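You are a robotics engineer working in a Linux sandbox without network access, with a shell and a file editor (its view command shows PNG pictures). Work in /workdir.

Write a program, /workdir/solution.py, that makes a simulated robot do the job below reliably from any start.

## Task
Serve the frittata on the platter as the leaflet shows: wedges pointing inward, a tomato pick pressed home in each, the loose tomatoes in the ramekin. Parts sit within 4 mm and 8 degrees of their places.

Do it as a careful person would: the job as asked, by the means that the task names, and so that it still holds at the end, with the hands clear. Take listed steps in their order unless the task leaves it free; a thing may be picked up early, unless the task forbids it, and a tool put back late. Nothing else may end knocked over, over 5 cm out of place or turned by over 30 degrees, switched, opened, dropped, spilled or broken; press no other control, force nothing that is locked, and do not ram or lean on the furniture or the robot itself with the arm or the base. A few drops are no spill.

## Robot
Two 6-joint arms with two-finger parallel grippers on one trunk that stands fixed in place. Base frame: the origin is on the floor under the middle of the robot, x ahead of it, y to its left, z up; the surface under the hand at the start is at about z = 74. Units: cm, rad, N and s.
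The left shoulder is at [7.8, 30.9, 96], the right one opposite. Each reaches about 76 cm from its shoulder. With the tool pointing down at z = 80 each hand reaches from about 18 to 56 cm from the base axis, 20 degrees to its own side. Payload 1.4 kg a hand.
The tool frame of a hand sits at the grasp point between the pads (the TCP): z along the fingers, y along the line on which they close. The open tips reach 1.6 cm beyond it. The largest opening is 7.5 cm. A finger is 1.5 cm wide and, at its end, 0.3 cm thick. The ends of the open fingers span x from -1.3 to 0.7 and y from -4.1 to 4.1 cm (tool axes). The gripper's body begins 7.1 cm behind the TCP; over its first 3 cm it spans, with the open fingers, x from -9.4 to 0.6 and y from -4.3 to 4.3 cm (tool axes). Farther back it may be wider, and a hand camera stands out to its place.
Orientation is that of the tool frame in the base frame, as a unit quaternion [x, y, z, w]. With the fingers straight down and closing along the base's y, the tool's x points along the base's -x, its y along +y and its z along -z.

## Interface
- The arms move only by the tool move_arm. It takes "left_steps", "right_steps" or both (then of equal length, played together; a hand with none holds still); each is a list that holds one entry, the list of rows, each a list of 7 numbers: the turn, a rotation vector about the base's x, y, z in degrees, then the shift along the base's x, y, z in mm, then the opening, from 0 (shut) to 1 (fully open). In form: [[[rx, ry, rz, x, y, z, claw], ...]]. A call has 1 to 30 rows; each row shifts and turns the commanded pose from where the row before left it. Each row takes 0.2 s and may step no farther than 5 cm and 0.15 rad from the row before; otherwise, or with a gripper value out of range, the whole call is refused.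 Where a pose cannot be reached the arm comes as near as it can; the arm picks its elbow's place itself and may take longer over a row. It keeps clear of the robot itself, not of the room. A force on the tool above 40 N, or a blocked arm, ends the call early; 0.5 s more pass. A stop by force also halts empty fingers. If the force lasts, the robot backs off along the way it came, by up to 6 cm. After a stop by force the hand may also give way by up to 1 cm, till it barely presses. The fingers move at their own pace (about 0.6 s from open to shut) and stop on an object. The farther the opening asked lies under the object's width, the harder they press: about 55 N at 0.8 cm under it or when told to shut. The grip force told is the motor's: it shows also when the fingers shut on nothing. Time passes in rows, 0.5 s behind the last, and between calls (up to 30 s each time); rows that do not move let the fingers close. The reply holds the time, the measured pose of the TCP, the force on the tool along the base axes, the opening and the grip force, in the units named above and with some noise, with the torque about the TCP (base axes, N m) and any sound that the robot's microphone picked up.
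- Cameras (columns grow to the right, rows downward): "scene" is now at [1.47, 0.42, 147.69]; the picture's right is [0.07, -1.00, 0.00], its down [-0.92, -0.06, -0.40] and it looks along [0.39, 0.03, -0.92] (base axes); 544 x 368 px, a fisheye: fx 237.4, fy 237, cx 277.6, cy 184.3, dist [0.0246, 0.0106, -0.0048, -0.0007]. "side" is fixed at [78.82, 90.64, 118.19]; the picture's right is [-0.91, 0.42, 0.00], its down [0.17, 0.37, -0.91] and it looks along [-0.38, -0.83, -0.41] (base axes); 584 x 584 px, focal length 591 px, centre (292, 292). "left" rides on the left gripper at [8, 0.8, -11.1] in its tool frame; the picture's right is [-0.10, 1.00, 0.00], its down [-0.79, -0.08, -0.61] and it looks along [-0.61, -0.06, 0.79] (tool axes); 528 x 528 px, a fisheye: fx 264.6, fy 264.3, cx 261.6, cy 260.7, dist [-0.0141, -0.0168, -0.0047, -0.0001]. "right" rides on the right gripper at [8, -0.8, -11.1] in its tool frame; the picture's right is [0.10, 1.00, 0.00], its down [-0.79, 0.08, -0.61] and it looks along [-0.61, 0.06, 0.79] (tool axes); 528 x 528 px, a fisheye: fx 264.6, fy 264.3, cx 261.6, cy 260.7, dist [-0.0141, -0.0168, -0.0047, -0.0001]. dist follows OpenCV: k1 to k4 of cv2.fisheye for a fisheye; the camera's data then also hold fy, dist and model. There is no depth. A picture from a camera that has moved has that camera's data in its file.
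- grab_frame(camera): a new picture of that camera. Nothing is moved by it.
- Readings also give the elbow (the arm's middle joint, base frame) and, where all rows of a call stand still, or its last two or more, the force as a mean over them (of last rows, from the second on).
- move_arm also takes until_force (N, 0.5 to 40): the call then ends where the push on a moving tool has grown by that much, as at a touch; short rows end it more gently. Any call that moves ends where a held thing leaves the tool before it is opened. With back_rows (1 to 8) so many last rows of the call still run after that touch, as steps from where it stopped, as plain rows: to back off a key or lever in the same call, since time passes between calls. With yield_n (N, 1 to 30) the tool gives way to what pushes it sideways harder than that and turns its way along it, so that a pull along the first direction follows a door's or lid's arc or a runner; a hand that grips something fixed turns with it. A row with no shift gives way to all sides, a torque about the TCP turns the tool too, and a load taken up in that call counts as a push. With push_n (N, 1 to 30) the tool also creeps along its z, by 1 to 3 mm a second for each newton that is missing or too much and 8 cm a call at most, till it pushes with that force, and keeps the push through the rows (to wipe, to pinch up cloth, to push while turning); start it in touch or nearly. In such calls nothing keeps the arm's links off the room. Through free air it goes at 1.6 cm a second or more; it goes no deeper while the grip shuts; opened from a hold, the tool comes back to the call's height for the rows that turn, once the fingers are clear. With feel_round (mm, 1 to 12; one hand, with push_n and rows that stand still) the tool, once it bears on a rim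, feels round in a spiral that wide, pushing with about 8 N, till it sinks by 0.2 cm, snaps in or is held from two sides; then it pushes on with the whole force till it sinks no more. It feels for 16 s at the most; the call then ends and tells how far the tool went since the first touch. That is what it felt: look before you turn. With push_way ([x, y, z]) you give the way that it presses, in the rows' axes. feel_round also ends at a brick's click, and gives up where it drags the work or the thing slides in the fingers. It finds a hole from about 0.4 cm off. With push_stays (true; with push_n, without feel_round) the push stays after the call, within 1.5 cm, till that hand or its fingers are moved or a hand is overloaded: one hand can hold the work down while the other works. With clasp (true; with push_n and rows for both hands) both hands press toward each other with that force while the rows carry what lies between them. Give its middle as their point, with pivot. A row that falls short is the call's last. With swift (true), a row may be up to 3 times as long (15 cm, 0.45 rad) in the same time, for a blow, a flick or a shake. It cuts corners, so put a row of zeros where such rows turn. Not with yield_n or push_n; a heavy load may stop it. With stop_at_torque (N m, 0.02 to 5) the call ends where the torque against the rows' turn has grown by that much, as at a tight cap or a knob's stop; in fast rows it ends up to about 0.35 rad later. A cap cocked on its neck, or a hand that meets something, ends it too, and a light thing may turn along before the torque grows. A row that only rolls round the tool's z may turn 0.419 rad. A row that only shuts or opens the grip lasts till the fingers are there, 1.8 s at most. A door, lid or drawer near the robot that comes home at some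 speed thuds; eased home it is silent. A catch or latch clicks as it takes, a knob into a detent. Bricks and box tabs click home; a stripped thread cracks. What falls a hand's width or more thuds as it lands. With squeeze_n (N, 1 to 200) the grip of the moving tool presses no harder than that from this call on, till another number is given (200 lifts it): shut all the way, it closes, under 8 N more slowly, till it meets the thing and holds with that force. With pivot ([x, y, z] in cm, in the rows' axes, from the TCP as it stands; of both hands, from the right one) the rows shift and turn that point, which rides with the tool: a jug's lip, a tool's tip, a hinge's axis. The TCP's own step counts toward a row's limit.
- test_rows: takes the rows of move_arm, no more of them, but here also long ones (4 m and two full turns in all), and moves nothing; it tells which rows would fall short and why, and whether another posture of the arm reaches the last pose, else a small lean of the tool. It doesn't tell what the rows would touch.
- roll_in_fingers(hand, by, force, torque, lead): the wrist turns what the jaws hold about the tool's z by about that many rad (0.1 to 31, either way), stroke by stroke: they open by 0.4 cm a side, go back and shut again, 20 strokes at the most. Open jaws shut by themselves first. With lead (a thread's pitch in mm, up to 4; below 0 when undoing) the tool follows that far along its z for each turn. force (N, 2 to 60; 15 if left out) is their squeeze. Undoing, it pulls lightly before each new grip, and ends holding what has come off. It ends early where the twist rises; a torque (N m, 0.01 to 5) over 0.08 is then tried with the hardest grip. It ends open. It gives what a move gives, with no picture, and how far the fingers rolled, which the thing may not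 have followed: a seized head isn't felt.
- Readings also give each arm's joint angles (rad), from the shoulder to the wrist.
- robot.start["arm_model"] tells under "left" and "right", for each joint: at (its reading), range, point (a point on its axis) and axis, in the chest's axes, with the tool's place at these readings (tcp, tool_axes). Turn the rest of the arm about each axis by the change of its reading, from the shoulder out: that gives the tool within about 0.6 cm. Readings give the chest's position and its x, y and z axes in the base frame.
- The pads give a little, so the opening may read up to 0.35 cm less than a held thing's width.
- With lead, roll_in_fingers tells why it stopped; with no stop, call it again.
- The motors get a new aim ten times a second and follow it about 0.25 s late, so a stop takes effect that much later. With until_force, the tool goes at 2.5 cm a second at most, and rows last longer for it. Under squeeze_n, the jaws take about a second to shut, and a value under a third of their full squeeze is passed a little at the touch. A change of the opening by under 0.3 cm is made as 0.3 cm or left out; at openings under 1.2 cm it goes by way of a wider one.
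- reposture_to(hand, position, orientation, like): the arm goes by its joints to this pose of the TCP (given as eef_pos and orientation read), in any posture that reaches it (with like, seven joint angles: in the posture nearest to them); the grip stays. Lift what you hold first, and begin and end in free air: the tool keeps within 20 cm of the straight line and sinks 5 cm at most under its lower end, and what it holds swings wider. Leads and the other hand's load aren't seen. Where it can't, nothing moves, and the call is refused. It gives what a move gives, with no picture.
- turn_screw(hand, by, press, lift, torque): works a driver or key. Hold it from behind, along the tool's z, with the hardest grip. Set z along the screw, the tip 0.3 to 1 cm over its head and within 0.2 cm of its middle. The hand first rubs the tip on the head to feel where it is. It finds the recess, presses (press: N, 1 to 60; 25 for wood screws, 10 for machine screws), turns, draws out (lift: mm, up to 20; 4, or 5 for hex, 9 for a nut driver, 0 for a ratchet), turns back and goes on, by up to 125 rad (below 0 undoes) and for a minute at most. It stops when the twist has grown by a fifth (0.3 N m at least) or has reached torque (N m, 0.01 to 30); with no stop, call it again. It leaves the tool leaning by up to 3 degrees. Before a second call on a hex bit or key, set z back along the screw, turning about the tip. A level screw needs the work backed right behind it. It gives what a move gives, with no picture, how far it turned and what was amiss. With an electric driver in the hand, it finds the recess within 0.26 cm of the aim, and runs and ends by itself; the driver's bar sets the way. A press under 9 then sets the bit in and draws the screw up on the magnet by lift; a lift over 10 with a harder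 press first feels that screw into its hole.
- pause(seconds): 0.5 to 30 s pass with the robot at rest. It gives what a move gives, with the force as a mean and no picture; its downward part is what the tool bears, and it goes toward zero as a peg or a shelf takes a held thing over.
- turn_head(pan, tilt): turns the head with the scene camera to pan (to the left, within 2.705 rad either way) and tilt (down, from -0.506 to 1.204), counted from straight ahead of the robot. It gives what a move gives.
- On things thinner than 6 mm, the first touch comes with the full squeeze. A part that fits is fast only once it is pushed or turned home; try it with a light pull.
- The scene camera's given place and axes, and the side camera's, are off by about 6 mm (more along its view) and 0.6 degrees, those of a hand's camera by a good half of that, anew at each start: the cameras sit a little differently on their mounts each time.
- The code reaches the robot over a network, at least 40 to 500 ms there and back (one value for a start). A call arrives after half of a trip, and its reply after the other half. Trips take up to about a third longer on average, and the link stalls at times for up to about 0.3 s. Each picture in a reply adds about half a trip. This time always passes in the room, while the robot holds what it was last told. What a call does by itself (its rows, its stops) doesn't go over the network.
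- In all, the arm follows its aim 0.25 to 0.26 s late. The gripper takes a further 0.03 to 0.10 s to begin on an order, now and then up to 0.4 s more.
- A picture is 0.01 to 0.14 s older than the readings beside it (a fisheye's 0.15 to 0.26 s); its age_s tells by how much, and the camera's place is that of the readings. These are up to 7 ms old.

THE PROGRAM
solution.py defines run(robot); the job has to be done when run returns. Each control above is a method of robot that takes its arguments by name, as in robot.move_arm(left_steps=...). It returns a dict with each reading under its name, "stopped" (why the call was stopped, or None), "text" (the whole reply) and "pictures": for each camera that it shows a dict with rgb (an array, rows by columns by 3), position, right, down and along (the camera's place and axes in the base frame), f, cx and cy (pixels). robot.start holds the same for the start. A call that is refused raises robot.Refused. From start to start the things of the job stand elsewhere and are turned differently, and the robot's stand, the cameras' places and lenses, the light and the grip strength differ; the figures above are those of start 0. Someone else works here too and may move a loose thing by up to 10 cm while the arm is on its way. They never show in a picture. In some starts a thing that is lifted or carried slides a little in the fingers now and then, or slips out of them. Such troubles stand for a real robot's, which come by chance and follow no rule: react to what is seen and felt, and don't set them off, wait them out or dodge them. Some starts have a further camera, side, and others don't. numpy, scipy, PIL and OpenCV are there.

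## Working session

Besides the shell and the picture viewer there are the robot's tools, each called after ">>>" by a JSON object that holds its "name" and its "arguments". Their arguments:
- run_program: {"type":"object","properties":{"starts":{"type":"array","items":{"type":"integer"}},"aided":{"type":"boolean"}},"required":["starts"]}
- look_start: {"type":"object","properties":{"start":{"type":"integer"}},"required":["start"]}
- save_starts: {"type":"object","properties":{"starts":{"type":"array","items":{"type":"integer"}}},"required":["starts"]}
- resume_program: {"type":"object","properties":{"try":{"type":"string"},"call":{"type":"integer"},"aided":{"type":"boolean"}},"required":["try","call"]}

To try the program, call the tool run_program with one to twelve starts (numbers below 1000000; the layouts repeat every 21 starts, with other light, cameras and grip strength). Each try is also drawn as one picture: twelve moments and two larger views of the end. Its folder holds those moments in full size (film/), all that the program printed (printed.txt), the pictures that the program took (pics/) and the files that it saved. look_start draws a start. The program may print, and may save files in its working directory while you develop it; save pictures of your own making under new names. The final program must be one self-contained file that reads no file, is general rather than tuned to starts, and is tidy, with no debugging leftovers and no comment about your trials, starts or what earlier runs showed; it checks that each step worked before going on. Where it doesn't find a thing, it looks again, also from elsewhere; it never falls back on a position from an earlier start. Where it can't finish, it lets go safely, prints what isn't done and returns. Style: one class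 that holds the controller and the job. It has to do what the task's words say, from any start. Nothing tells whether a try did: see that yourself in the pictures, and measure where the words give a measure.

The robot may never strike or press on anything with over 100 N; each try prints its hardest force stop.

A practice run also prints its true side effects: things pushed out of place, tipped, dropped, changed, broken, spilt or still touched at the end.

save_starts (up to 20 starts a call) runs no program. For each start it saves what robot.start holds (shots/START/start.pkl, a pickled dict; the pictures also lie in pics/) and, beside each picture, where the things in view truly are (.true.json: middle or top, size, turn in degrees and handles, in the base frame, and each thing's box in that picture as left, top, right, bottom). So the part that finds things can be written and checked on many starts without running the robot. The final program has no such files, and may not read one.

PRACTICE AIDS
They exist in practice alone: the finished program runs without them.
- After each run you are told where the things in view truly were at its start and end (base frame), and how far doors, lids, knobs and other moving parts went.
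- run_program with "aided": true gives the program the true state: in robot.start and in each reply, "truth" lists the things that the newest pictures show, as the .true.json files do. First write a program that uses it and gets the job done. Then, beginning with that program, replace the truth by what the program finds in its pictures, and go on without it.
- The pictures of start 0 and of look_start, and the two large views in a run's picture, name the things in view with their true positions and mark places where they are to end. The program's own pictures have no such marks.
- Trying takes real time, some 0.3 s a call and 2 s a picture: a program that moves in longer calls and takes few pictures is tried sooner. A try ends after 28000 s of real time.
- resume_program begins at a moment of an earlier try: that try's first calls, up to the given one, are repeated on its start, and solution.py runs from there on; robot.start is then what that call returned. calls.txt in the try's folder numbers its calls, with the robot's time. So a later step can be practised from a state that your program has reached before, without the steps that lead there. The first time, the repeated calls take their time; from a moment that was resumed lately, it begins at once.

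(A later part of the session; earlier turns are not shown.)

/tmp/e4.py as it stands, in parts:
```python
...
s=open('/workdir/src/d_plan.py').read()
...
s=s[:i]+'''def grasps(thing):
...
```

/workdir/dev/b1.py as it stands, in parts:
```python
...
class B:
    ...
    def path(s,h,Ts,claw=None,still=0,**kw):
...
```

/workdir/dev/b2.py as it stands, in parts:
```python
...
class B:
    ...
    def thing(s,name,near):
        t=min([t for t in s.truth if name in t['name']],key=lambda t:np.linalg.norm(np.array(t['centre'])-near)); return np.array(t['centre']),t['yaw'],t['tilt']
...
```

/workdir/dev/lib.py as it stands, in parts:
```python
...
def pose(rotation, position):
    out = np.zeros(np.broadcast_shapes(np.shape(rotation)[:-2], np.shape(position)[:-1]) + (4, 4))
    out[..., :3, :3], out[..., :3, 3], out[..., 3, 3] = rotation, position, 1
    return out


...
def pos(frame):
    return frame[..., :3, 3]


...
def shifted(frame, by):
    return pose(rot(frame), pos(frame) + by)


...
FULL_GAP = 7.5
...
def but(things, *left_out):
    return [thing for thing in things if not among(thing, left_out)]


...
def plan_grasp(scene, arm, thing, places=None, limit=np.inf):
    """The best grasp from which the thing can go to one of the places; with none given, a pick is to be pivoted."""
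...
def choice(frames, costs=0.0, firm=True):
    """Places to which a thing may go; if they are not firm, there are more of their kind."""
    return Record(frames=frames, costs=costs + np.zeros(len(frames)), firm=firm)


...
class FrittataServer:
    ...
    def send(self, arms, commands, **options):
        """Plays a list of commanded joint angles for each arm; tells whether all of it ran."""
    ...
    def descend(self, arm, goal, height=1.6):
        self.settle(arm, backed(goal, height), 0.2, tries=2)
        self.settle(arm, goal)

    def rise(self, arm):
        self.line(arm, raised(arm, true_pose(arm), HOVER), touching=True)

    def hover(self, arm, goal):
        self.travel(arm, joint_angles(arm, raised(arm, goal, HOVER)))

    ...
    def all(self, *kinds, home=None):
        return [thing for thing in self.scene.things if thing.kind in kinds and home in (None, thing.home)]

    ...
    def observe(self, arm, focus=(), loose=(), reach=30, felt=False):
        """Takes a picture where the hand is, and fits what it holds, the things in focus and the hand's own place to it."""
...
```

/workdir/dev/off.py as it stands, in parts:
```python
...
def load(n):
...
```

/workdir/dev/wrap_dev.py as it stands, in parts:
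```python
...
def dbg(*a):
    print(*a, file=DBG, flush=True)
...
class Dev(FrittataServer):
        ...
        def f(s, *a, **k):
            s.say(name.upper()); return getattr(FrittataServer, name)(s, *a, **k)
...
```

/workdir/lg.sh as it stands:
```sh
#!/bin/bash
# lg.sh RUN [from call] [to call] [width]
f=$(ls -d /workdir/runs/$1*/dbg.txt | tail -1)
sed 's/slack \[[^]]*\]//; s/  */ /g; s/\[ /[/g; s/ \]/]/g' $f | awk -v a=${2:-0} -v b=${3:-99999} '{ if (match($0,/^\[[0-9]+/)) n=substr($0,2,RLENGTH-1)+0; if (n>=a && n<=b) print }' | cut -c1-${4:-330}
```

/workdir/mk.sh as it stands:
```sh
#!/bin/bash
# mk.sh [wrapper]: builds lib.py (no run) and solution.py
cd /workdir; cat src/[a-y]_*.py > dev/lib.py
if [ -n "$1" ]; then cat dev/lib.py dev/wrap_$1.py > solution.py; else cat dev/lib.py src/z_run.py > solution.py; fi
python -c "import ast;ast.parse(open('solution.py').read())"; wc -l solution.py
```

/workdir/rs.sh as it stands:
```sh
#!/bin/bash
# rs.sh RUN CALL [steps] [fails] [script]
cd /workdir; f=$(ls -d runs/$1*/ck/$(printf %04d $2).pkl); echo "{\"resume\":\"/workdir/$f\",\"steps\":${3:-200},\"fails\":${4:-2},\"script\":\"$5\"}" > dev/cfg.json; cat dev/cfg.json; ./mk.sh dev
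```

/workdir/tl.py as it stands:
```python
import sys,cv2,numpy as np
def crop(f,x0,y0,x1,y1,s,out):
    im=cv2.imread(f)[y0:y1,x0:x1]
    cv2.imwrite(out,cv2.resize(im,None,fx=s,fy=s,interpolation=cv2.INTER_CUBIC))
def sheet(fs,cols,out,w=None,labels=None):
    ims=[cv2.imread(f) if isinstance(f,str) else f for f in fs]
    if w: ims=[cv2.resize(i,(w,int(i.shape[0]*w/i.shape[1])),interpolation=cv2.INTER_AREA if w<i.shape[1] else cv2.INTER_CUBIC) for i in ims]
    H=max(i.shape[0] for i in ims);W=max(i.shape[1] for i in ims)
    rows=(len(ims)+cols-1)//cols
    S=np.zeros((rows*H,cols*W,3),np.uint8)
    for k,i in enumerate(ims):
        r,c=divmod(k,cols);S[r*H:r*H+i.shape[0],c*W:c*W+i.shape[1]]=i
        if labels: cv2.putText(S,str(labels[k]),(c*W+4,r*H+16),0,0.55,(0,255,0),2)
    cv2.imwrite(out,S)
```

```bash
cd /workdir; ./lg.sh 034_start14 48 175 260 | grep "TAKE\|INSPECT\|PRINT\|SIGHT\|TEXT\|fingers\|obs"; sed -n 100,116p runs/034_start14/calls.txt | cut -c1-330
```

```text
[48 116s] TAKE right tomato [36.89 -18.4 75.19] gap 3.9 cost 1.5 ybt [30. 0. 15.] at [0. -0. -0.]
[50 147s] obs r | tomato [36.88 -18.4 75.18] 0.0 d[0. 0. -0. -0. -0.01 -0.01] m1.00/36 true [36.7, -18.5, 75.2] 8.0/0
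[54 155s] fingers 0.0 [(2.33, 1.8)]
[55 155s] obs r | tomato [36.91 -18.42 75.18] 0.0 d[0. 0. -0. 0.03 -0.02 -0.] m1.00/24 true [36.7, -18.5, 75.2] 8.0/0
[58 160s] obs r | HELD [0.08 -0.08 1.11] at [37. -23.96 79.5] d[0. 0. -0. 0.02 0. 0.02] m1.00/23 b15 true [36.8, -24.1, 79.5] -7.0/0
[62 170s] fingers 4.1 [(4.12, 0.0)]
[64 172s] obs r | tomato [36.99 -24.02 75.19] -14.7 d[-0. 0. -0. 0.01 -0.06 -0.] m1.00/36 true [36.8, -24.1, 75.2] -7.0/1
[66 178s] obs r | platter [56.5 -3.29 74.02] 0.4 d[0.11 -0.22 0.11 -0.13 0.52 0.02] m1.00/93 true [56.5, -4.0, 74.8] -90.0/0
[70 187s] fingers 0.0 [(0.57, 29.1)]
[81 213s] fingers 2.0 [(2.0, 0.0)]
[83 216s] obs r | platter [42.5 -2.74 74.01] 0.8 d[-0.03 0.1 0.41 0.87 -0.43 -0.01] m1.00/101 true [42.5, -3.1, 74.8] -89.0/0
[83 216s] TAKE right ramekin [66.22 -27.19 73.92] gap 2.6 cost 0.0 ybt [90. -15. 15.] at [-3.81 0. 2.18]
[85 222s] obs r | ramekin [66.24 -27.09 73.99] -0.1 d[-0.22 -0.28 0. 0.02 0.1 0.07] m0.56/79 true [65.9, -27.2, 75.7] -92.0/0
[90 234s] fingers 0.0 [(0.43, 25.1)]
[91 234s] obs r | ramekin [66.44 -26.96 74.] -0.1 d[0.03 -0.04 -0. 0.2 0.13 0.01] m0.61/62 true [66.1, -27.2, 75.8] -92.0/1
[94 242s] obs r | platter [42.5 -2.74 74.01] 0.8 d[0. 0. 0. 0. 0. 0.] m1.00/81 true [42.5, -3.1, 74.8] -89.0/0 | HELD [0.61 -3.28 4.08] at [42.11 -3.17 78.55] d[1.22 1.24 -1.39 0.09 -0.05 -0.07] m0.82/62 b16 true [42.0, -3.4, 80.3] -101.0/1
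[96 245s] obs r | platter [42.5 -2.74 74.01] 0.8 d[0. 0. 0. 0. 0. 0.] m1.00/80 true [42.5, -3.1, 74.8] -89.0/0 | HELD [0.68 -3.28 4.03] at [42.18 -3.28 76.07] d[1.66 -0.16 -0.1 0.07 0.01 -0.06] m0.81/62 b16 true [42.1, -3.5, 77.8] -101.0/1
[100 254s] fingers 2.2 [(2.22, 0.1)]
[105 265s] INSPECT ramekin d [0.12 0.06 -0. 0.01 -0.09 0.11] m0.88/168 local [0.11 -0.12 0.86] 20 platter [42.47 -2.81 74.] 0.6 elev [84, 57]
[105 265s] TAKE right tomato [28.03 -25.19 75.22] gap 3.9 cost 0.0 ybt [100. 0. 15.] at [-0. -0. 0.]
[108 274s] obs r | tomato [28.02 -25.13 75.19] -0.0 d[-0. 0. -0. -0.01 0.05 -0.03] m1.00/36 true [27.9, -25.3, 75.2] -99.0/0
[112 283s] fingers 0.0 [(1.87, 5.0)]
[113 283s] obs r | tomato [28.23 -25.07 75.19] -0.0 d[-0. 0. 0. 0.21 0.06 -0.] m0.84/19 true [28.0, -25.3, 75.2] -99.0/0
[116 291s] obs r | ramekin [42.58 -2.93 74.86] -9.3 d[0. 0. 0. 0. 0. 0.] m0.76/59 true [42.5, -3.2, 76.5] -101.0/0 | HELD [-0.02 -0.12 1.1] at [42.54 -1.37 81.3] d[-0. -0. -0. 0.04 0. 0.03] m0.83/18 b15 true [42.4, -1.6, 81.3] -105.0/30
[118 294s] obs r | ramekin [42.58 -2.93 74.86] -9.3 d[0. 0. 0. 0. 0. 0.] m0.45/44 true [42.5, -3.2, 76.5] -101.0/0 | HELD [-0.04 -0.12 1.09] at [42.65 -1.27 78.51] d[-0. 0. -0. -0.02 0. -0.01] m0.84/19 b15 true [42.5, -1.5, 78.5] -105.0/30
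[122 303s] fingers 3.1 [(3.1, 0.2)]
[124 306s] obs r | ramekin [42.58 -2.93 74.86] -9.3 d[0. 0. 0. 0. 0. 0.] m0.76/59 true [42.5, -3.2, 76.5] -101.0/0 | tomato [42.46 -1.34 76.38] -2.1 d[0. -0. 0. -0.07 -0.22 -0.01] m0.92/36 true [42.4, -1.4, 76.3] -105.0/30
[124 306s] TAKE right tomato [25.83 -38.69 75.21] gap 3.9 cost 0.0 ybt [-80. 0. 15.] at [0. -0. -0.]
[127 316s] obs r | tomato [25.82 -38.89 75.19] -0.0 d[0. -0. -0. -0.01 -0.2 -0.02] m1.00/36 true [25.7, -38.7, 75.2] 178.0/0
[131 325s] fingers 0.0 [(2.33, 2.6)]
[132 325s] obs r | tomato [25.96 -38.9 75.19] -0.0 d[0. -0. -0. 0.14 -0. 0.] m1.00/24 true [25.8, -38.7, 75.2] 177.0/3
[135 334s] obs r | ramekin [42.58 -2.93 74.86] -9.3 d[0. 0. 0. 0. 0. 0.] m0.80/84 true [42.5, -3.2, 76.5] -101.0/0 | HELD [0.12 -0.09 0.97] at [44.46 -2.84 81.91] d[-0. -0. 0. 0.01 -0.01 0.01] m1.00/24 b15 true [44.2, -3.0, 82.0] -106.0/26
[137 337s] obs r | ramekin [42.58 -2.93 74.86] -9.3 d[0. 0. 0. 0. 0. 0.] m0.58/52 true [42.5, -3.2, 76.5] -101.0/0 | HELD [0.13 -0.03 0.97] at [44.36 -2.84 78.96] d[0. 0.01 -0. 0.02 0.06 0.01] m1.00/22 b15 true [44.1, -3.0, 79.0] -106.0/26
[141 346s] fingers 3.5 [(3.53, 0.1)]
[143 349s] obs r | ramekin [42.58 -2.93 74.86] -9.3 d[0. 0. 0. 0. 0. 0.] m0.77/74 true [42.5, -3.2, 76.5] -101.0/0 | tomato [44.31 -2.94 76.4] 77.0 d[0. 0. -0. 0.05 -0.06 0.01] m1.00/31 true [44.1, -3.1, 76.4] -106.0/26
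[143 349s] TAKE right tomato [58.9 -40.19 75.18] gap 3.9 cost 0.0 ybt [-60. 0. 30.] at [0. 0. 0.]
[145 355s] obs r | tomato [58.87 -40.15 75.18] 0.0 d[-0. -0. 0. -0.03 0.04 0.] m1.00/36 true [58.6, -40.3, 75.2] 179.0/0
[151 369s] fingers 0.0 [(1.97, 5.3)]
[152 369s] obs r | tomato [58.87 -40.15 75.18] 0.0 d[0. 0. 0. 0. 0. 0.] m0.00/0 true [58.7, -40.3, 75.2] 179.0/1
[155 378s] obs r | ramekin [42.58 -2.93 74.86] -9.3 d[0. 0. 0. 0. 0. 0.] m0.77/57 true [42.5, -3.2, 76.5] -101.0/0 | HELD [0.22 -0.12 0.96] at [40.75 -2.87 81.9] d[0. -0. 0. 0. 0.01 0.] m0.95/19 b30 true [40.7, -3.0, 81.9] -103.0/18
[157 382s] obs r | ramekin [42.58 -2.93 74.86] -9.3 d[0. 0. 0. 0. 0. 0.] m0.71/49 true [42.5, -3.2, 76.5] -101.0/0 | HELD [0.25 -0.02 0.98] at [40.84 -2.74 78.7] d[0. 0.01 0. 0.03 0.1 0.02] m0.81/21 b30 true [40.9, -3.0, 78.7] -103.0/18
[160 388s] fingers 3.2 [(3.18, 0.0)]
[162 391s] obs r | ramekin [42.58 -2.93 74.86] -9.3 d[0. 0. 0. 0. 0. 0.] m0.82/62 true [42.5, -3.2, 76.5] -101.0/0 | tomato [41.09 -2.99 76.39] 78.2 d[0. 0. 0. 0.19 -0. -0.] m0.58/36 true [40.9, -3.3, 76.3] -103.0/18
[162 391s] TAKE right tomato [36.99 -24.02 75.19] gap 3.9 cost 1.5 ybt [90. 0. 15.] at [-0. -0. -0.]
[164 397s] obs r | tomato [37.03 -24.05 75.19] -14.7 d[0. 0. -0. 0.03 -0.02 0.] m1.00/36 true [36.8, -24.1, 75.2] -7.0/1
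[168 406s] fingers 0.0 [(2.32, 2.2)]
[169 406s] obs r | tomato [37.18 -23.97 75.19] -14.7 d[0. -0. -0. 0.15 0.08 -0.] m1.00/22 true [37.0, -24.1, 75.2] -7.0/7
[172 413s] obs r | ramekin [42.58 -2.93 74.86] -9.3 d[0. 0. 0. 0. 0. 0.] m0.86/51 true [42.5, -3.2, 76.5] -101.0/0 | HELD [-0.18 -0.08 1.19] at [42.52 -4.93 81.73] d[0. -0. 0. 0.03 -0.01 0.02] m1.00/23 b15 true [42.4, -5.2, 81.9] -1.0/9
[174 416s] obs r | ramekin [42.58 -2.93 74.86] -9.3 d[0. 0. 0. 0. 0. 0.] m0.60/40 true [42.5, -3.2, 76.5] -101.0/0 | HELD [-0.15 -0.06 1.21] at [42.42 -4.99 78.69] d[0. 0. 0. 0.03 0.01 0.02] m1.00/23 b15 true [42.4, -5.3, 78.8] -1.0/9
100 253.9 s move_arm
101 256.5 s move_arm
102 260.4 s move_arm
103 260.5 s grab_frame
104 264.9 s move_arm
105 265.0 s grab_frame
106 272.7 s move_arm
107 273.5 s move_arm
108 273.6 s grab_frame
109 276.5 s move_arm
110 279.3 s move_arm
111 281.1 s move_arm
112 282.6 s move_arm
113 282.7 s grab_frame
114 285.6 s move_arm
115 290.6 s move_arm
116 290.7 s grab_frame
```

```bash
cd /workdir; ./lg.sh 034_start10 48 2000 200 | grep "TAKE\|PRINT\|TEXT\|fingers 0" | cut -c1-170; tail -30 runs/034_start10/printed.txt
```

```text
[48 113s] TAKE right pick [29.81 -11.09 75.21] gap 4.0 cost 1.6 ybt [58. 0. 15.] at [0. 0. 0.]
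[54 156s] fingers 0.0 [(2.24, 6.2)]
[64 177s] TAKE left wedge [35.02 11.97 75.3] gap 5.9 cost 2.0 ybt [7. -0. 22.] at [0.36 -0. -0.1]
[70 191s] fingers 0.0 [(3.61, 6.3)]
 TEXT 73 stopped in row 20 (left hand): the held thing left the tool; the commanded pose is now the measured one
[73 199s] PRINT trying again: stopped in row 20 (left hand): the held thing left the tool; the commanded pose is now the measured one
[81 213s] TAKE left wedge [33.8 -0.32 75.27] gap 5.9 cost 1.9 ybt [-161. -0. -15.] at [0.76 0. -0.1]
[89 241s] fingers 0.0 [(3.57, 4.0)]
[110 292s] fingers 0.0 [(0.38, 28.3)]
 TEXT 116 stopped in row 10 (right hand): the held thing left the tool; the commanded pose is now the measured one
[120 312s] PRINT trying again: the hand is not on the rim
[126 324s] fingers 0.0 [(0.61, 27.8)]
[136 344s] TAKE right ramekin [81.24 -26.91 73.94] gap 2.6 cost 6.4 ybt [-75. 47. 22.] at [-3.69 -0.98 2.17]
[144 368s] fingers 0.0 [(0.38, 22.2)]
[159 405s] TAKE right ramekin [28.92 -21.63 73.96] gap 2.6 cost 0.0 ybt [45. 15. 15.] at [-3.32 -1.86 2.2]
[165 417s] fingers 0.0 [(0.42, 23.0)]
[180 449s] TAKE right tomato [36.48 -20.38 75.17] gap 3.9 cost 0.0 ybt [50. 0. 15.] at [0. 0. -0.]
[186 463s] fingers 0.0 [(2.24, 6.0)]
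[198 485s] TAKE right tomato [66.6 -16.79 75.17] gap 3.9 cost 0.1 ybt [10. 0. 38.] at [-0. 0. -0.]
[205 502s] fingers 0.0 [(2.24, 5.9)]
[216 523s] TAKE right tomato [34.34 -29.09 75.19] gap 3.9 cost 0.0 ybt [30. 0. 15.] at [0. -0. -0.]
[222 537s] fingers 0.0 [(2.24, 5.5)]
[234 561s] TAKE right tomato [22.04 -28.54 75.22] gap 3.9 cost 0.4 ybt [-20. 0. -38.] at [0. 0. -0.]
[241 577s] fingers 0.0 [(2.24, 5.8)]
[253 602s] TAKE left wedge [38.71 30.61 75.33] gap 5.9 cost 0.5 ybt [88. -0. 38.] at [0.77 0. -0.1]
[262 632s] fingers 0.0 [(3.72, 7.6)]
[277 666s] TAKE left wedge [50.17 -3.8 76.09] gap 5.9 cost 2.0 ybt [-32. 0. 38.] at [0.84 0. 0.3]
[284 685s] fingers 0.0 [(3.65, 6.2)]
[297 712s] TAKE left wedge [38.91 38.14 76.64] gap 5.9 cost 0.5 ybt [79. -3. 18.] at [0.77 0. -0.1]
[303 728s] fingers 0.0 [(3.57, 6.8)]
[322 773s] TAKE left wedge [33.02 52.12 75.29] gap 5.9 cost 2.0 ybt [110. -0. 38.] at [0.77 -0. -0.1]
[330 798s] fingers 0.0 [(3.65, 7.2)]
[345 829s] TAKE left wedge [56.58 26.89 76.49] gap 5.9 cost 0.8 ybt [19. 0. 15.] at [0.51 0. 0.3]
[353 849s] fingers 0.0 [(3.34, 7.1)]
[369 882s] TAKE left wedge [54.02 38.2 76.51] gap 5.9 cost 0.7 ybt [-15. 0. 15.] at [0.51 -0. 0.3]
[379 906s] fingers 0.0 [(3.31, 6.8)]
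[393 933s] TAKE left wedge [42.67 9.73 76.12] gap 5.0 cost 1.6 ybt [-91. -0. -0.] at [0.74 0. -0.1]
[399 946s] fingers 0.0 [(3.38, 6.4)]
[411 967s] TAKE left wedge [68.67 39.74 76.16] gap 5.9 cost 1.5 ybt [18. 0. 45.] at [0.86 -0. -0.1]
[419 988s] fingers 0.0 [(3.57, 5.0)]
[430 1014s] TAKE left wedge [33.33 51.55 76.07] gap 5.9 cost 0.1 ybt [-64. 2. 5.] at [0.74 -0. -0.1]
[437 1034s] fingers 0.0 [(3.57, 5.9)]
 TEXT 440 stopped in row 17 (left hand): the held thing left the tool; the commanded pose is now the measured one
[440 1041s] PRINT trying again: stopped in row 17 (left hand): the held thing left the tool; the commanded pose is now the measured one
[447 1053s] TAKE left wedge [40.24 35.93 75.13] gap 5.0 cost 0.1 ybt [-53. 1. -1.] at [0.74 -0. -0.1]
[453 1068s] fingers 0.0 [(3.42, 6.1)]
 TEXT 455 stopped in row 6 (left hand): the held thing left the tool; the commanded pose is now the measured one
[455 1071s] PRINT trying again: stopped in row 6 (left hand): the held thing left the tool; the commanded pose is now the measured one
[462 1082s] TAKE left wedge [40.14 37.25 75.1] gap 5.9 cost 0.1 ybt [-54. 0. 2.] at [0.74 -0. -0.1]
[468 1097s] fingers 0.0 [(3.42, 6.5)]
[483 1128s] TAKE right pick [52.67 -41.82 75.23] gap 4.0 cost 0.4 ybt [-80. 0. 30.] at [-0. -0. 0.3]
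[490 1146s] fingers 0.0 [(2.32, 3.4)]
[504 1184s] fingers 0.0 [(2.17, 21.3)]
[508 1187s] fingers 0.0 [(2.24, 6.9)]
[513 1200s] fingers 0.0 [(2.2, 17.9)]
 TEXT 526 heard: snap
[537 1248s] TAKE right pick [34.95 -40.03 75.19] gap 4.0 cost 1.6 ybt [-17. 0. 7.] at [0. -0. 0.]
[544 1266s] PRINT trying again: the pick has shifted
[544 1266s] TAKE right pick [64.63 -23.49 75.17] gap 4.0 cost 2.5 ybt [64. 0. 51.] at [0. -0. 0.]
[552 1287s] fingers 0.0 [(2.55, 1.6)]
[559 1304s] PRINT trying again: the pick is not seen in the hand
[571 1333s] TAKE right pick [32.94 -21.87 75.19] gap 4.0 cost 0.1 ybt [61. 0. 7.] at [0. -0. -0.]
[580 1359s] fingers 0.0 [(2.24, 7.0)]
[592 1391s] fingers 0.0 [(2.2, 18.0)]
[596 1394s] fingers 0.0 [(2.24, 6.5)]
[601 1406s] fingers 0.0 [(2.2, 18.0)]
 TEXT 623 stopped in row 6 (right hand): the arm was blocked; the commanded pose is now the measured one
[624 1456s] PRINT trying again: the pick did not go home
[634 1479s] PRINT trying again: the pick is not where it was
[640 1492s] TAKE left wedge [43.17 9.89 76.12] gap 5.0 cost 3.2 ybt [-93. 0. -0.] at [0.74 -0. -0.1]
[649 1515s] fingers 0.0 [(3.46, 3.5)]
[663 1542s] TAKE right pick [34.41 -27.64 74.98] gap 4.0 cost 0.1 ybt [-77. 0. 7.] at [-0. 0. 0.]
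[669 1557s] fingers 0.0 [(2.28, 4.5)]
[683 1596s] fingers 0.0 [(2.2, 16.9)]
 TEXT 699 heard: snap
 TEXT 699 stopped in row 6 (right hand): the arm was blocked; the commanded pose is now the measured one
[713 1659s] TAKE left wedge [43.09 9.35 76.11] gap 5.9 cost 5.0 ybt [-90. -0. -0.] at [0.78 0. 0.3]
[721 1684s] fingers 0.0 [(3.57, 3.7)]
[733 1706s] TAKE right pick [66.86 -36.68 75.19] gap 4.0 cost 2.7 ybt [107. -16. -15.] at [-0.23 0.07 -0.07]
[740 1725s] fingers 0.0 [(2.24, 6.6)]
[754 1764s] fingers 0.0 [(2.2, 17.6)]
[758 1767s] fingers 0.0 [(2.24, 6.2)]
[763 1779s] fingers 0.0 [(2.2, 18.0)]
 TEXT 777 heard: snap
[789 1836s] TAKE right pick [34.97 -40.06 75.18] gap 4.0 cost 3.1 ybt [-17. 0. 7.] at [-0. -0. -0.]
[795 1853s] fingers 0.0 [(2.24, 6.3)]
[807 1884s] fingers 0.0 [(2.2, 18.2)]
[811 1887s] fingers 0.0 [(2.24, 6.8)]
[816 1899s] fingers 0.0 [(2.2, 18.1)]
[853 1980s] PRINT trying again: the pick did not go home
[865 2012s] PRINT trying again: the pick is not where it was
[873 2030s] TAKE left wedge [35.36 6.09 76.11] gap 5.0 cost 1.7 ybt [-31. -0. -0.] at [0.74 -0. -0.1]
[879 2044s] fingers 0.0 [(3.46, 1.7)]
[893 2071s] TAKE right pick [40.02 -37.62 75.09] gap 4.0 cost 0.1 ybt [19. 0. 7.] at [0. 0. 0.]
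[899 2085s] fingers 0.0 [(2.24, 6.2)]
[912 2120s] fingers 0.0 [(2.2, 18.3)]
[916 2123s] fingers 0.0 [(2.24, 7.3)]
[921 2136s] fingers 0.0 [(2.2, 18.0)]
 TEXT 938 heard: snap
[946 2187s] TAKE right pick [47.72 -21.9 75.18] gap 3.2 cost 3.9 ybt [-114. -8. -30.] at [-0.25 -0.03 0.28]
[953 2210s] fingers 0.0 [(2.24, 5.9)]
[966 2246s] fingers 0.0 [(2.2, 17.6)]
 TEXT 981 heard: snap
[994 2305s] TAKE right pick [52.12 -16.26 75.24] gap 1.1 cost 9.7 ybt [1. 8. 8.] at [0. 0. -2.9]
[1000 2327s] fingers 0.0 [(0.15, 22.6)]
[1011 2352s] TAKE right pick [35. -40.18 75.19] gap 4.0 cost 1.2 ybt [-77. -8. 15.] at [-0.21 -0.11 -0.07]
[1018 2372s] fingers 0.0 [(2.01, 5.0)]
[1031 2406s] fingers 0.0 [(1.94, 17.6)]
[1035 2409s] fingers 0.0 [(2.01, 6.7)]
[1040 2421s] fingers 0.0 [(1.94, 18.6)]
 TEXT 1055 heard: snap
[1071 2498s] PRINT the frittata is served
trying again: stopped in row 20 (left hand): the held thing left the tool; the commanded pose is now the measured one
trying again: the hand is not on the rim
trying again: stopped in row 17 (left hand): the held thing left the tool; the commanded pose is now the measured one
trying again: stopped in row 6 (left hand): the held thing left the tool; the commanded pose is now the measured one
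trying again: the pick has shifted
trying again: the pick is not seen in the hand
trying again: the pick did not go home
trying again: the pick is not where it was
trying again: the pick did not go home
trying again: the pick is not where it was
the frittata is served
calls 1072 [1, 4, 6] 6 real 3205
```

```bash
cd /workdir; ls runs/034_start14 | head -30; cat > dev/fg.py <<'E'
import re,sys,glob
for run in sys.argv[1:]:
  for d in glob.glob('/workdir/runs/%s*'%run):
    T={}
    for l in open(d+'/calls.txt'):
        m=re.match(r'(\d+) ([\d.]+) s',l)
        if m: T[int(m[1])]=float(m[2])
    last=''
    try: L=open(d+'/dbg.txt').read().split('\n')
    except: continue
    for l in L:
        m=re.match(r'\[(\d+) \d+s\] TAKE (\w+) (\w+).*gap ([\d.]+).*ybt (\[.*?\])',l)
        if m: last=m[3]+' '+m[4]+' '+re.sub(' +',' ',m[5])
        m=re.match(r'\[(\d+) \d+s\] +fingers 0.0 (.*)',l)
        if m and last:
            n=int(m[1])
            if n in T and n-2 in T and ('tomato' in last or 'pick' in last): print(d[-11:],n,last,m[2],'%.1f %.1f'%(T[n-1]-T[n-2],T[n]-T[n-1]))
            last=''
E
python dev/fg.py 03
```

```text
calls.txt
ck
dbg.txt
field48.npy
film
film.png
follow.pkl
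obs
ov
pics
printed.txt
solution.py
/033_start5 58 pick 4.0 [141. 0. -30.] [(2.23, 6.9)] 2.1 0.9
/033_start5 81 pick 4.0 [-91. 8. 46.] [(2.26, 3.2)] 2.0 0.9
/033_start5 96 pick 4.0 [-130. 8. 15.] [(2.27, 3.8)] 2.1 0.8
032_start18 55 tomato 3.9 [90. 0. 23.] [(2.32, 1.6)] 1.8 0.8
032_start18 73 pick 4.0 [156. 8. 15.] [(2.28, 3.3)] 2.0 0.9
032_start18 94 pick 4.0 [49. -8. 15.] [(2.32, 2.6)] 2.1 0.8
032_start18 221 pick 4.0 [-99. 0. 7.] [(2.24, 6.4)] 2.1 0.8
032_start18 281 pick 4.0 [-124. 8. -15.] [(2.36, 1.5)] 1.9 0.8
031_start18 54 tomato 3.9 [90. 0. 23.] [(2.2, 6.0)] 1.8 0.8
031_start18 75 pick 4.0 [156. 8. 15.] [(2.28, 3.7)] 2.0 0.9
033_start18 54 tomato 3.9 [100. 0. 23.] [(2.2, 6.2)] 1.8 0.9
033_start18 73 pick 4.0 [-14. 0. 22.] [(2.26, 4.3)] 1.8 0.8
033_start18 163 tomato 3.9 [60. 0. 15.] [(2.22, 5.4)] 1.8 0.8
033_start18 181 tomato 3.9 [-40. 0. 15.] [(2.24, 5.1)] 1.9 0.8
033_start18 203 tomato 3.9 [20. 0. 54.] [(2.24, 6.3)] 1.8 0.9
033_start18 222 tomato 3.9 [-90. 0. 23.] [(2.14, 7.4)] 1.9 1.3
033_start18 456 pick 4.0 [-98. 0. 7.] [(2.24, 5.6)] 2.1 0.8
033_start18 521 pick 4.0 [-124. 8. -15.] [(2.34, 1.3)] 1.8 0.8
033_start18 571 pick 4.0 [14. -8. 0.] [(2.24, 5.6)] 2.0 0.8
033_start18 655 pick 4.0 [76. 0. 30.] [(2.24, 5.7)] 2.0 0.8
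033_start18 722 pick 3.2 [-120. -8. -30.] [(2.24, 4.8)] 1.5 0.8
033_start18 773 pick 4.0 [ -7. -8. -23.] [(2.46, 6.2)] 1.9 0.8
033_start18 794 pick 4.0 [-77. 0. 23.] [(2.24, 6.2)] 2.6 0.9
034_start14 54 tomato 3.9 [30. 0. 15.] [(2.33, 1.8)] 1.8 0.8
034_start14 112 tomato 3.9 [100. 0. 15.] [(1.87, 5.0)] 1.8 1.5
034_start14 131 tomato 3.9 [-80. 0. 15.] [(2.33, 2.6)] 1.8 0.8
034_start14 151 tomato 3.9 [-60. 0. 30.] [(1.97, 5.3)] 1.8 1.4
034_start14 168 tomato 3.9 [90. 0. 15.] [(2.32, 2.2)] 1.8 0.8
/030_start8 55 pick 4.0 [-15. 0. -15.] [(2.24, 7.1)] 2.1 0.9
/031_start8 54 pick 4.0 [-15. 0. 0.] [(2.24, 7.1)] 2.1 0.9
/031_start8 130 pick 3.2 [ 64. 8. -22.] [(2.36, 1.8)] 1.5 0.9
/031_start8 147 pick 3.2 [109. 8. 15.] [(2.24, 6.0)] 1.5 0.9
034_start10 54 pick 4.0 [58. 0. 15.] [(2.24, 6.2)] 2.6 0.8
034_start10 186 tomato 3.9 [50. 0. 15.] [(2.24, 6.0)] 2.2 0.8
034_start10 205 tomato 3.9 [10. 0. 38.] [(2.24, 5.9)] 1.7 0.8
034_start10 222 tomato 3.9 [30. 0. 15.] [(2.24, 5.5)] 2.0 0.8
034_start10 241 tomato 3.9 [-20. 0. -38.] [(2.24, 5.8)] 1.8 0.7
034_start10 490 pick 4.0 [-80. 0. 30.] [(2.32, 3.4)] 2.0 0.8
034_start10 552 pick 4.0 [64. 0. 51.] [(2.55, 1.6)] 1.8 0.8
034_start10 580 pick 4.0 [61. 0. 7.] [(2.24, 7.0)] 1.9 0.8
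034_start10 669 pick 4.0 [-77. 0. 7.] [(2.28, 4.5)] 1.8 0.7
034_start10 740 pick 4.0 [107. -16. -15.] [(2.24, 6.6)] 2.6 0.7
034_start10 795 pick 4.0 [-17. 0. 7.] [(2.24, 6.3)] 2.5 0.8
034_start10 899 pick 4.0 [19. 0. 7.] [(2.24, 6.2)] 2.5 0.8
034_start10 953 pick 3.2 [-114. -8. -30.] [(2.24, 5.9)] 1.9 0.8
034_start10 1000 pick 1.1 [1. 8. 8.] [(0.15, 22.6)] 1.7 0.7
034_start10 1018 pick 4.0 [-77. -8. 15.] [(2.01, 5.0)] 2.1 0.8
```

```bash
cd /workdir; ./lg.sh 034_start10 990 1035 300 | grep -v settle; ls runs/034_start10/pics | sed -n '1,3p;$p'; cat ov.py | head -30
```

```text
[994 2305s] INSPECT wedge d [-0.03 -0.02 -3.85 -0.13 -0.01 0.02] m0.80/298 local [-0.09 0.08 0.01] -3 platter [42.64 0.62 74.] -1.2 elev [88, 58]
[994 2305s] STEP 36 {'ramekin': 1, 'tomato': 4, 'wedge': 5, 'pick': 0} 5 real 2951
[994 2305s] TAKE right pick [52.12 -16.26 75.24] gap 1.1 cost 9.7 ybt [1. 8. 8.] at [0. 0. -2.9]
[996 2319s] obs r | pick [52.22 -16.34 75.19] 51.6 d[-2.65 -6.09 -3.47 0.1 -0.09 -0.05] m0.94/69 true [51.3, -4.7, 79.1] -164.0/0
[1000 2327s] fingers 0.0 [(0.15, 22.6)]
[1001 2327s] obs r | pick [52.2 -16.17 75.18] 17.7 d[-19.9 7.56 -7.88 -0.02 0.18 -0.01] m0.74/65 true [51.3, -4.7, 79.1] -164.0/0
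[1002 2330s] line lack [-0.05 -0.02 -0.1] [4.8, 0.4, -0.3]
[1002 2330s] LAY_ASIDE
[1002 2330s] SET_DOWN
[1002 2330s] release [35. -40. 75.25] 153.3 gap 1.9 cost 3.7
[1005 2340s] obs r | HELD [2.93 0.14 1.43] at [35.3 -39.97 79.77] d[0. 0. 0. 0. 0. 0.] m0.49/65 b-98 true [42.1, -9.5, 79.1] 168.0/0
[1005 2340s] release [35. -40. 75.25] 150.8 gap 1.9 cost 2.3
[1006 2343s] line lack [-0.04 -0.01 0.06] [2.7, 0.3, -1.4]
[1008 2348s] line lack [-0.04 0.06 -0.23] [1.1, 0.7, 2.5]
[1009 2349s] fingers 1.9 [(1.94, 0.1)]
[1011 2352s] obs r | pick [35. -40.18 75.19] 164.6 d[7.09 24.94 4.95 -0.04 -0.12 -0.19] m0.89/74 true [42.1, -9.5, 79.1] 168.0/0
[1011 2352s] STEP 37 {'ramekin': 1, 'tomato': 4, 'wedge': 6, 'pick': 0} 5 real 3016
[1011 2352s] TAKE right pick [35. -40.18 75.19] gap 4.0 cost 1.2 ybt [-77. -8. 15.] at [-0.21 -0.11 -0.07]
[1014 2363s] obs r | pick [34.96 -40.14 75.19] 160.2 d[-0.06 -6.88 -0.81 -0.05 0.04 0.] m0.93/57 true [42.1, -9.5, 79.1] 168.0/0
[1018 2372s] fingers 0.0 [(2.01, 5.0)]
[1019 2372s] obs r | pick [35.08 -40.06 75.18] 164.8 d[-2.25 -12.75 9.16 0.13 0.08 -0.01] m0.70/44 true [42.1, -9.5, 79.1] 168.0/0
[1020 2375s] line lack [0.05 0.03 0.05] [-0.2, 0.5, -0.8]
[1020 2375s] PIVOT
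[1020 2375s] PARK
[1026 2392s] SIGHT [0.19 0.09 1.21] b112->117 y0.11 at [41.84 -8.04 89.75] tilt 107 true [42.1, -9.5, 79.1] 168.0/0 hs [1.88 -0.9 -0.89 -0.5 0.95 -0.16]
[1031 2406s] fingers 0.0 [(1.94, 17.6)]
[1033 2406s] SIGHT [0.05 0.05 1.36] b117->54 y0.08 at [42.06 -7.86 89.65] tilt 44 true [42.1, -9.5, 79.1] 168.0/0 hs [2.79 -0.48 -0.47 -0.27 1.16 0.03]
[1035 2409s] fingers 0.0 [(2.01, 6.7)]
000_left.json
000_left.png
000_right.json
993_right.png
import sys,glob,cv2
from tl import sheet
run=sorted(glob.glob('runs/%s*'%sys.argv[1]))[-1]; o=dict(x.split('=') for x in sys.argv[2:] if '=' in x); ns=[int(x) for x in sys.argv[2:] if '=' not in x]
fs=[f for n in ns for f in glob.glob(run+'/ov/%04d_*'%n)]; x0,y0,x1,y1=eval(o.get('c','(100,40,700,640)'))
sheet([cv2.imread(f)[y0:y1,x0:x1] for f in fs],int(o.get('n',3)),'v/a.png',w=int(o.get('w',500)),labels=[f.split('/')[-1][:-4] for f in fs])
```

```bash
cd /workdir; python - <<'E'
import cv2,glob
from tl import sheet
fs=['runs/034_start10/pics/%d_right.png'%n for n in (996,1001,1014,1019)]+['runs/034_start14/pics/%03d_right.png'%n for n in (108,113,124,132)]
ims=[cv2.resize(cv2.imread(f)[140:400,130:390],None,fx=1.5,fy=1.5,interpolation=cv2.INTER_CUBIC) for f in fs]
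sheet(ims,4,'v/a.png',w=390,labels=[f.split('/')[-1] for f in fs])
E
```

```text
[ WARN:0@0.010] global loadsave.cpp:275 findDecoder imread_('runs/034_start10/pics/996_right.png'): can't open/read file: check file path/integrity
Traceback (most recent call last):
  File "<stdin>", line 4, in <module>
TypeError: 'NoneType' object is not subscriptable
```

View /workdir/v/a.png

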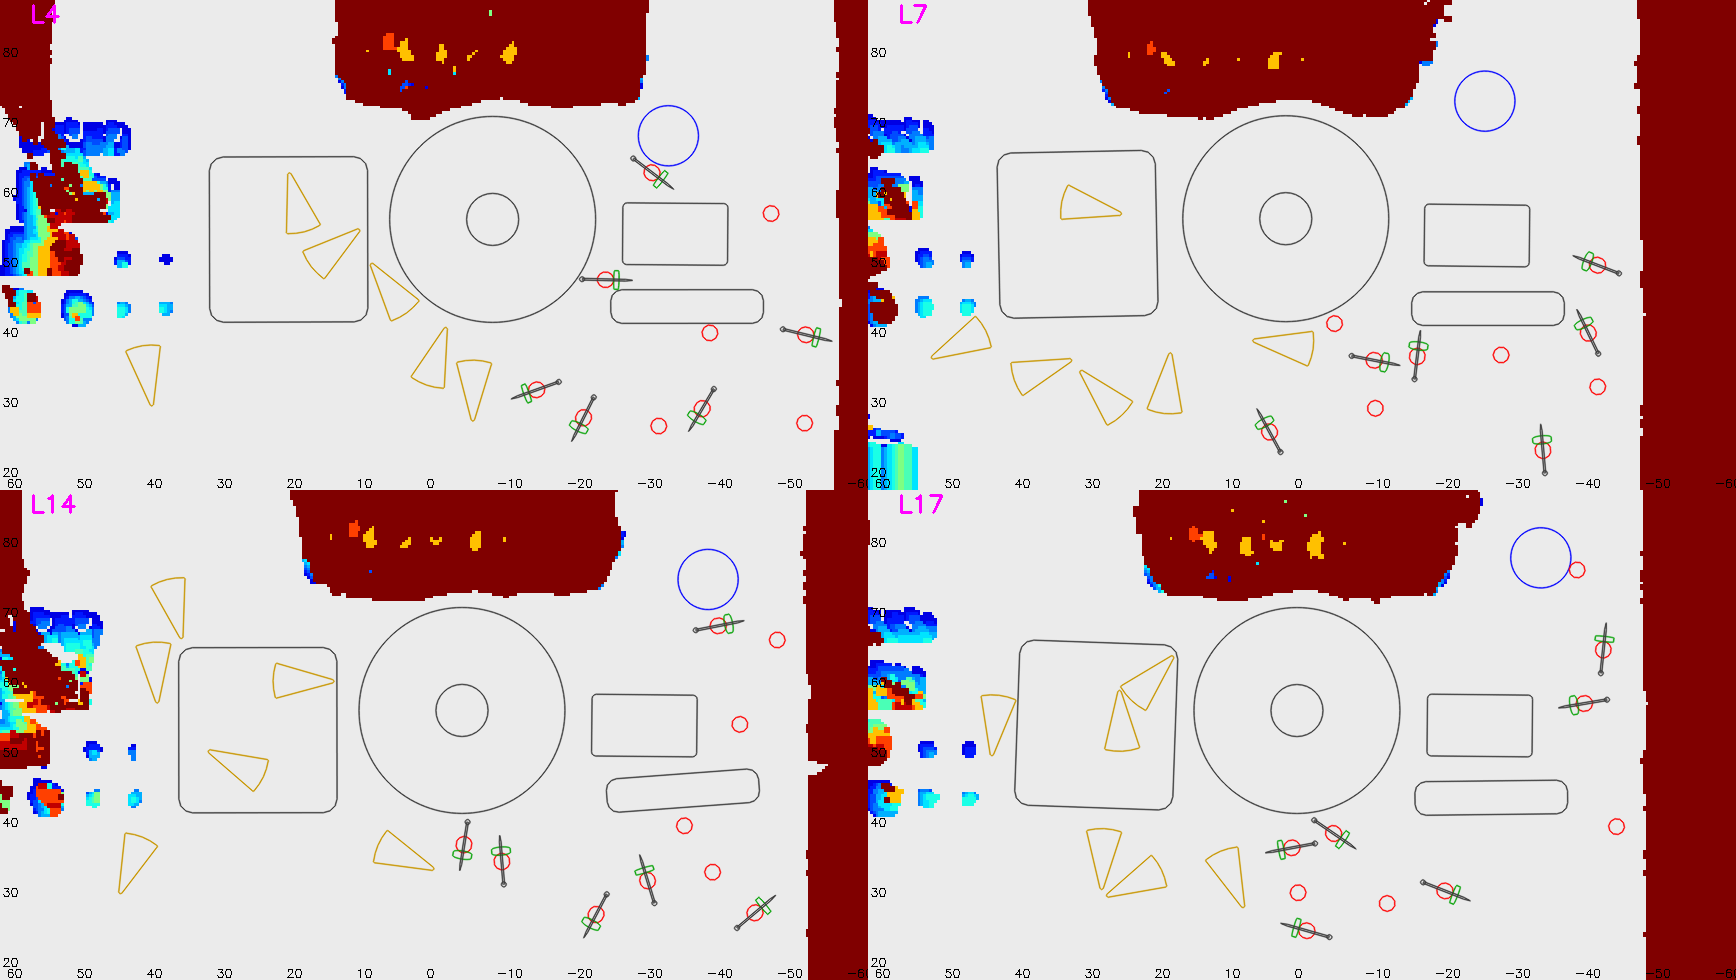

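```bash
cd /workdir; ls runs/034_start10/pics | grep png | sort -n | tail -22 | tr '\n' ' '; python - <<'E'
import cv2,glob,pickle
from tl import sheet
import sys; sys.path.insert(0,'dev')
ims=[];lab=[]
for r,ns in (('034_start10',(996,1001,1014,1019)),('034_start14',(108,113,124,132))):
    for n in ns:
        st,h,pic,tr=pickle.load(open('runs/%s/obs/%04d.pkl'%(r,n),'rb'))
        ims.append(cv2.resize(pic['rgb'][140:400,130:390,::-1],None,fx=1.5,fy=1.5,interpolation=cv2.INTER_CUBIC)); lab.append('%s %d'%(r,n))
sheet(ims,4,'v/a.png',w=390,labels=lab)
E
```

```text
1059_right.png 1061_right.png 1066_right.png 1070_right.png 1076_right.png 1079_right.png 1084_right.png 1091_right.png 1092_left.png 1098_right.png 1099_left.png 1107_right.png 1108_left.png 1112_right.png 1114_right.png 1123_right.png 1127_right.png 1129_right.png 1131_right.png 1133_right.png 1136_right.png 1138_scene.png 
```

View /workdir/v/a.png

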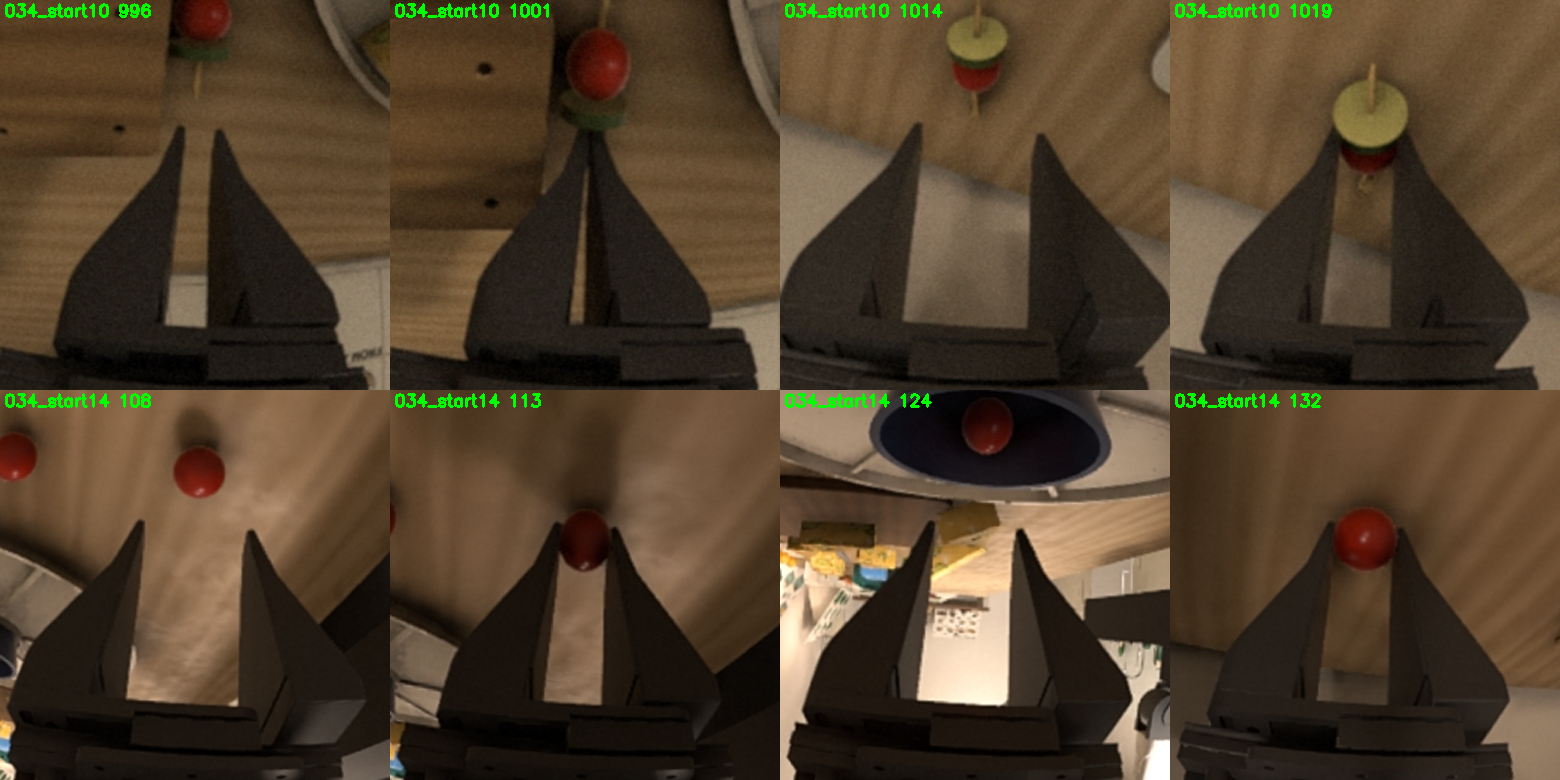

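```bash
cd /workdir; cat > dev/s40.py <<'E'
arm = s.right
def raw(gap, squeeze=None, n=1):
    arm.claw = gap / FULL_GAP; out = []
    for _ in range(n):
        t = s.robot.clock; s.send([arm], [[arm.command]], **({'squeeze_n': squeeze} if squeeze else {}))
        out.append('%.2f/%.1f(%.1f)' % (arm.gap, s.reply['right_gripper_force'], s.robot.clock - t))
    return ' '.join(out)
def go(kind, used):
    gs = [g for g in (plan_grasp(s.scene, arm, t, choice(t.pose[None])) for t in but(s.all(kind), *used)) if g]
    g = min(gs, key=lambda g: g.cost); used.append(g.thing)
    arm.claw = g.gap / FULL_GAP; s.hover(arm, g.tool); p = g.thing.pose; s.observe(arm, [g.thing], [g.thing]); s.descend(arm, shifted(g.tool, pos(g.thing.pose) - pos(p)))
used = []
go('pick', used)
for target, sq in [(0, 1), (0, 2), (0, 3), (0, 5), (2.3, 21), (2.25, 21), (2.2, 21), (2.1, 21), (2.2, 3), (2.2, 1), (2.0, 3), (2.0, 1)]:
    for start in (3.9, 3.1, 3.55, 3.0, 3.72):
        raw(start, 21); dbg('PICK', target, sq, start, raw(target, sq, 3))
raw(4, 21); s.rise(arm)
for target, sq in [(0, 1), (2.25, 21), (2.2, 1), (0, 3)]:
    go('tomato', used)
    for start in (3.9, 3.1, 3.55, 3.0, 3.72, 3.9, 3.3, 3.8):
        raw(start, 21); dbg('TOM', target, sq, start, raw(target, sq, 3))
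    raw(3.9, 21); s.rise(arm)
E
./rs.sh 034_start14 48 200 2 /workdir/dev/s40.py
```

```text
{"resume":"/workdir/runs/034_start14/ck/0048.pkl","steps":200,"fails":2,"script":"/workdir/dev/s40.py"}
2317 solution.py
```

>>> {"name": "resume_program", "arguments": {"try": "034_start14", "call": 48, "aided": true}}

```text
start 14: the program ran to its end; ended at 597 s after 404 calls; force stops 0; side effects: fp tomato2 broken; fp pick3 broken; picture: runs/035_start14/film.png
truly, at the start (base frame, cm): serving platter middle [56.5, -4.0, 74.8], turned -90.0 degrees; salad ramekin middle [65.9, -27.2, 75.7], turned -92.0 degrees; salad tomato middle [58.6, -40.3, 75.2], turned 179.0 degrees; salad tomato middle [25.7, -38.7, 75.2], turned 178.0 degrees; salad tomato middle [27.9, -25.3, 75.2], turned -99.0 degrees; salad tomato middle [36.7, -18.5, 75.2], turned 8.0 degrees; frittata wedge middle [38.8, 37.8, 75.4], turned 21.0 degrees; frittata wedge middle [50.4, 37.0, 76.5], turned 105.0 degrees; frittata wedge middle [39.4, 19.0, 75.7], turned -73.0 degrees; frittata wedge middle [61.0, 43.3, 75.3], turned -97.0 degrees; frittata wedge middle [52.6, 26.0, 76.5], turned 27.0 degrees; frittata wedge middle [68.5, 14.2, 75.7], turned -149.0 degrees; tomato pick middle [43.6, -29.5, 75.8], turned 71.0 degrees; tomato pick middle [56.0, -46.6, 75.2], turned -156.0 degrees; tomato pick middle [40.0, -41.9, 75.2], turned -81.0 degrees; tomato pick middle [63.7, -36.4, 75.2], turned -172.0 degrees
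truly, at the end (base frame, cm): serving platter middle [56.5, -4.0, 74.8], turned -90.0 degrees; salad ramekin middle [65.9, -27.2, 75.7], turned -92.0 degrees; salad tomato middle [58.6, -40.3, 75.1], turned 179.0 degrees; salad tomato middle [25.8, -38.8, 75.2], turned 177.0 degrees; salad tomato middle [28.0, -25.3, 75.0], turned -99.0 degrees; salad tomato middle [36.8, -18.5, 75.2], turned 8.0 degrees; frittata wedge middle [38.8, 37.8, 75.4], turned 21.0 degrees; frittata wedge middle [50.4, 37.0, 76.5], turned 105.0 degrees; frittata wedge middle [39.4, 19.0, 75.7], turned -73.0 degrees; frittata wedge middle [61.0, 43.3, 75.3], turned -97.0 degrees; frittata wedge middle [52.6, 26.0, 76.5], turned 27.0 degrees; frittata wedge middle [68.5, 14.2, 75.7], turned -149.0 degrees; tomato pick middle [43.6, -29.5, 75.8], turned 71.0 degrees; tomato pick middle [56.0, -46.6, 75.2], turned -156.0 degrees; tomato pick middle [40.0, -41.9, 75.2], turned -81.0 degrees; tomato pick middle [63.8, -36.3, 75.1], turned -177.0 degrees
calls 452 [0, 0, 0] 0 real 448
```

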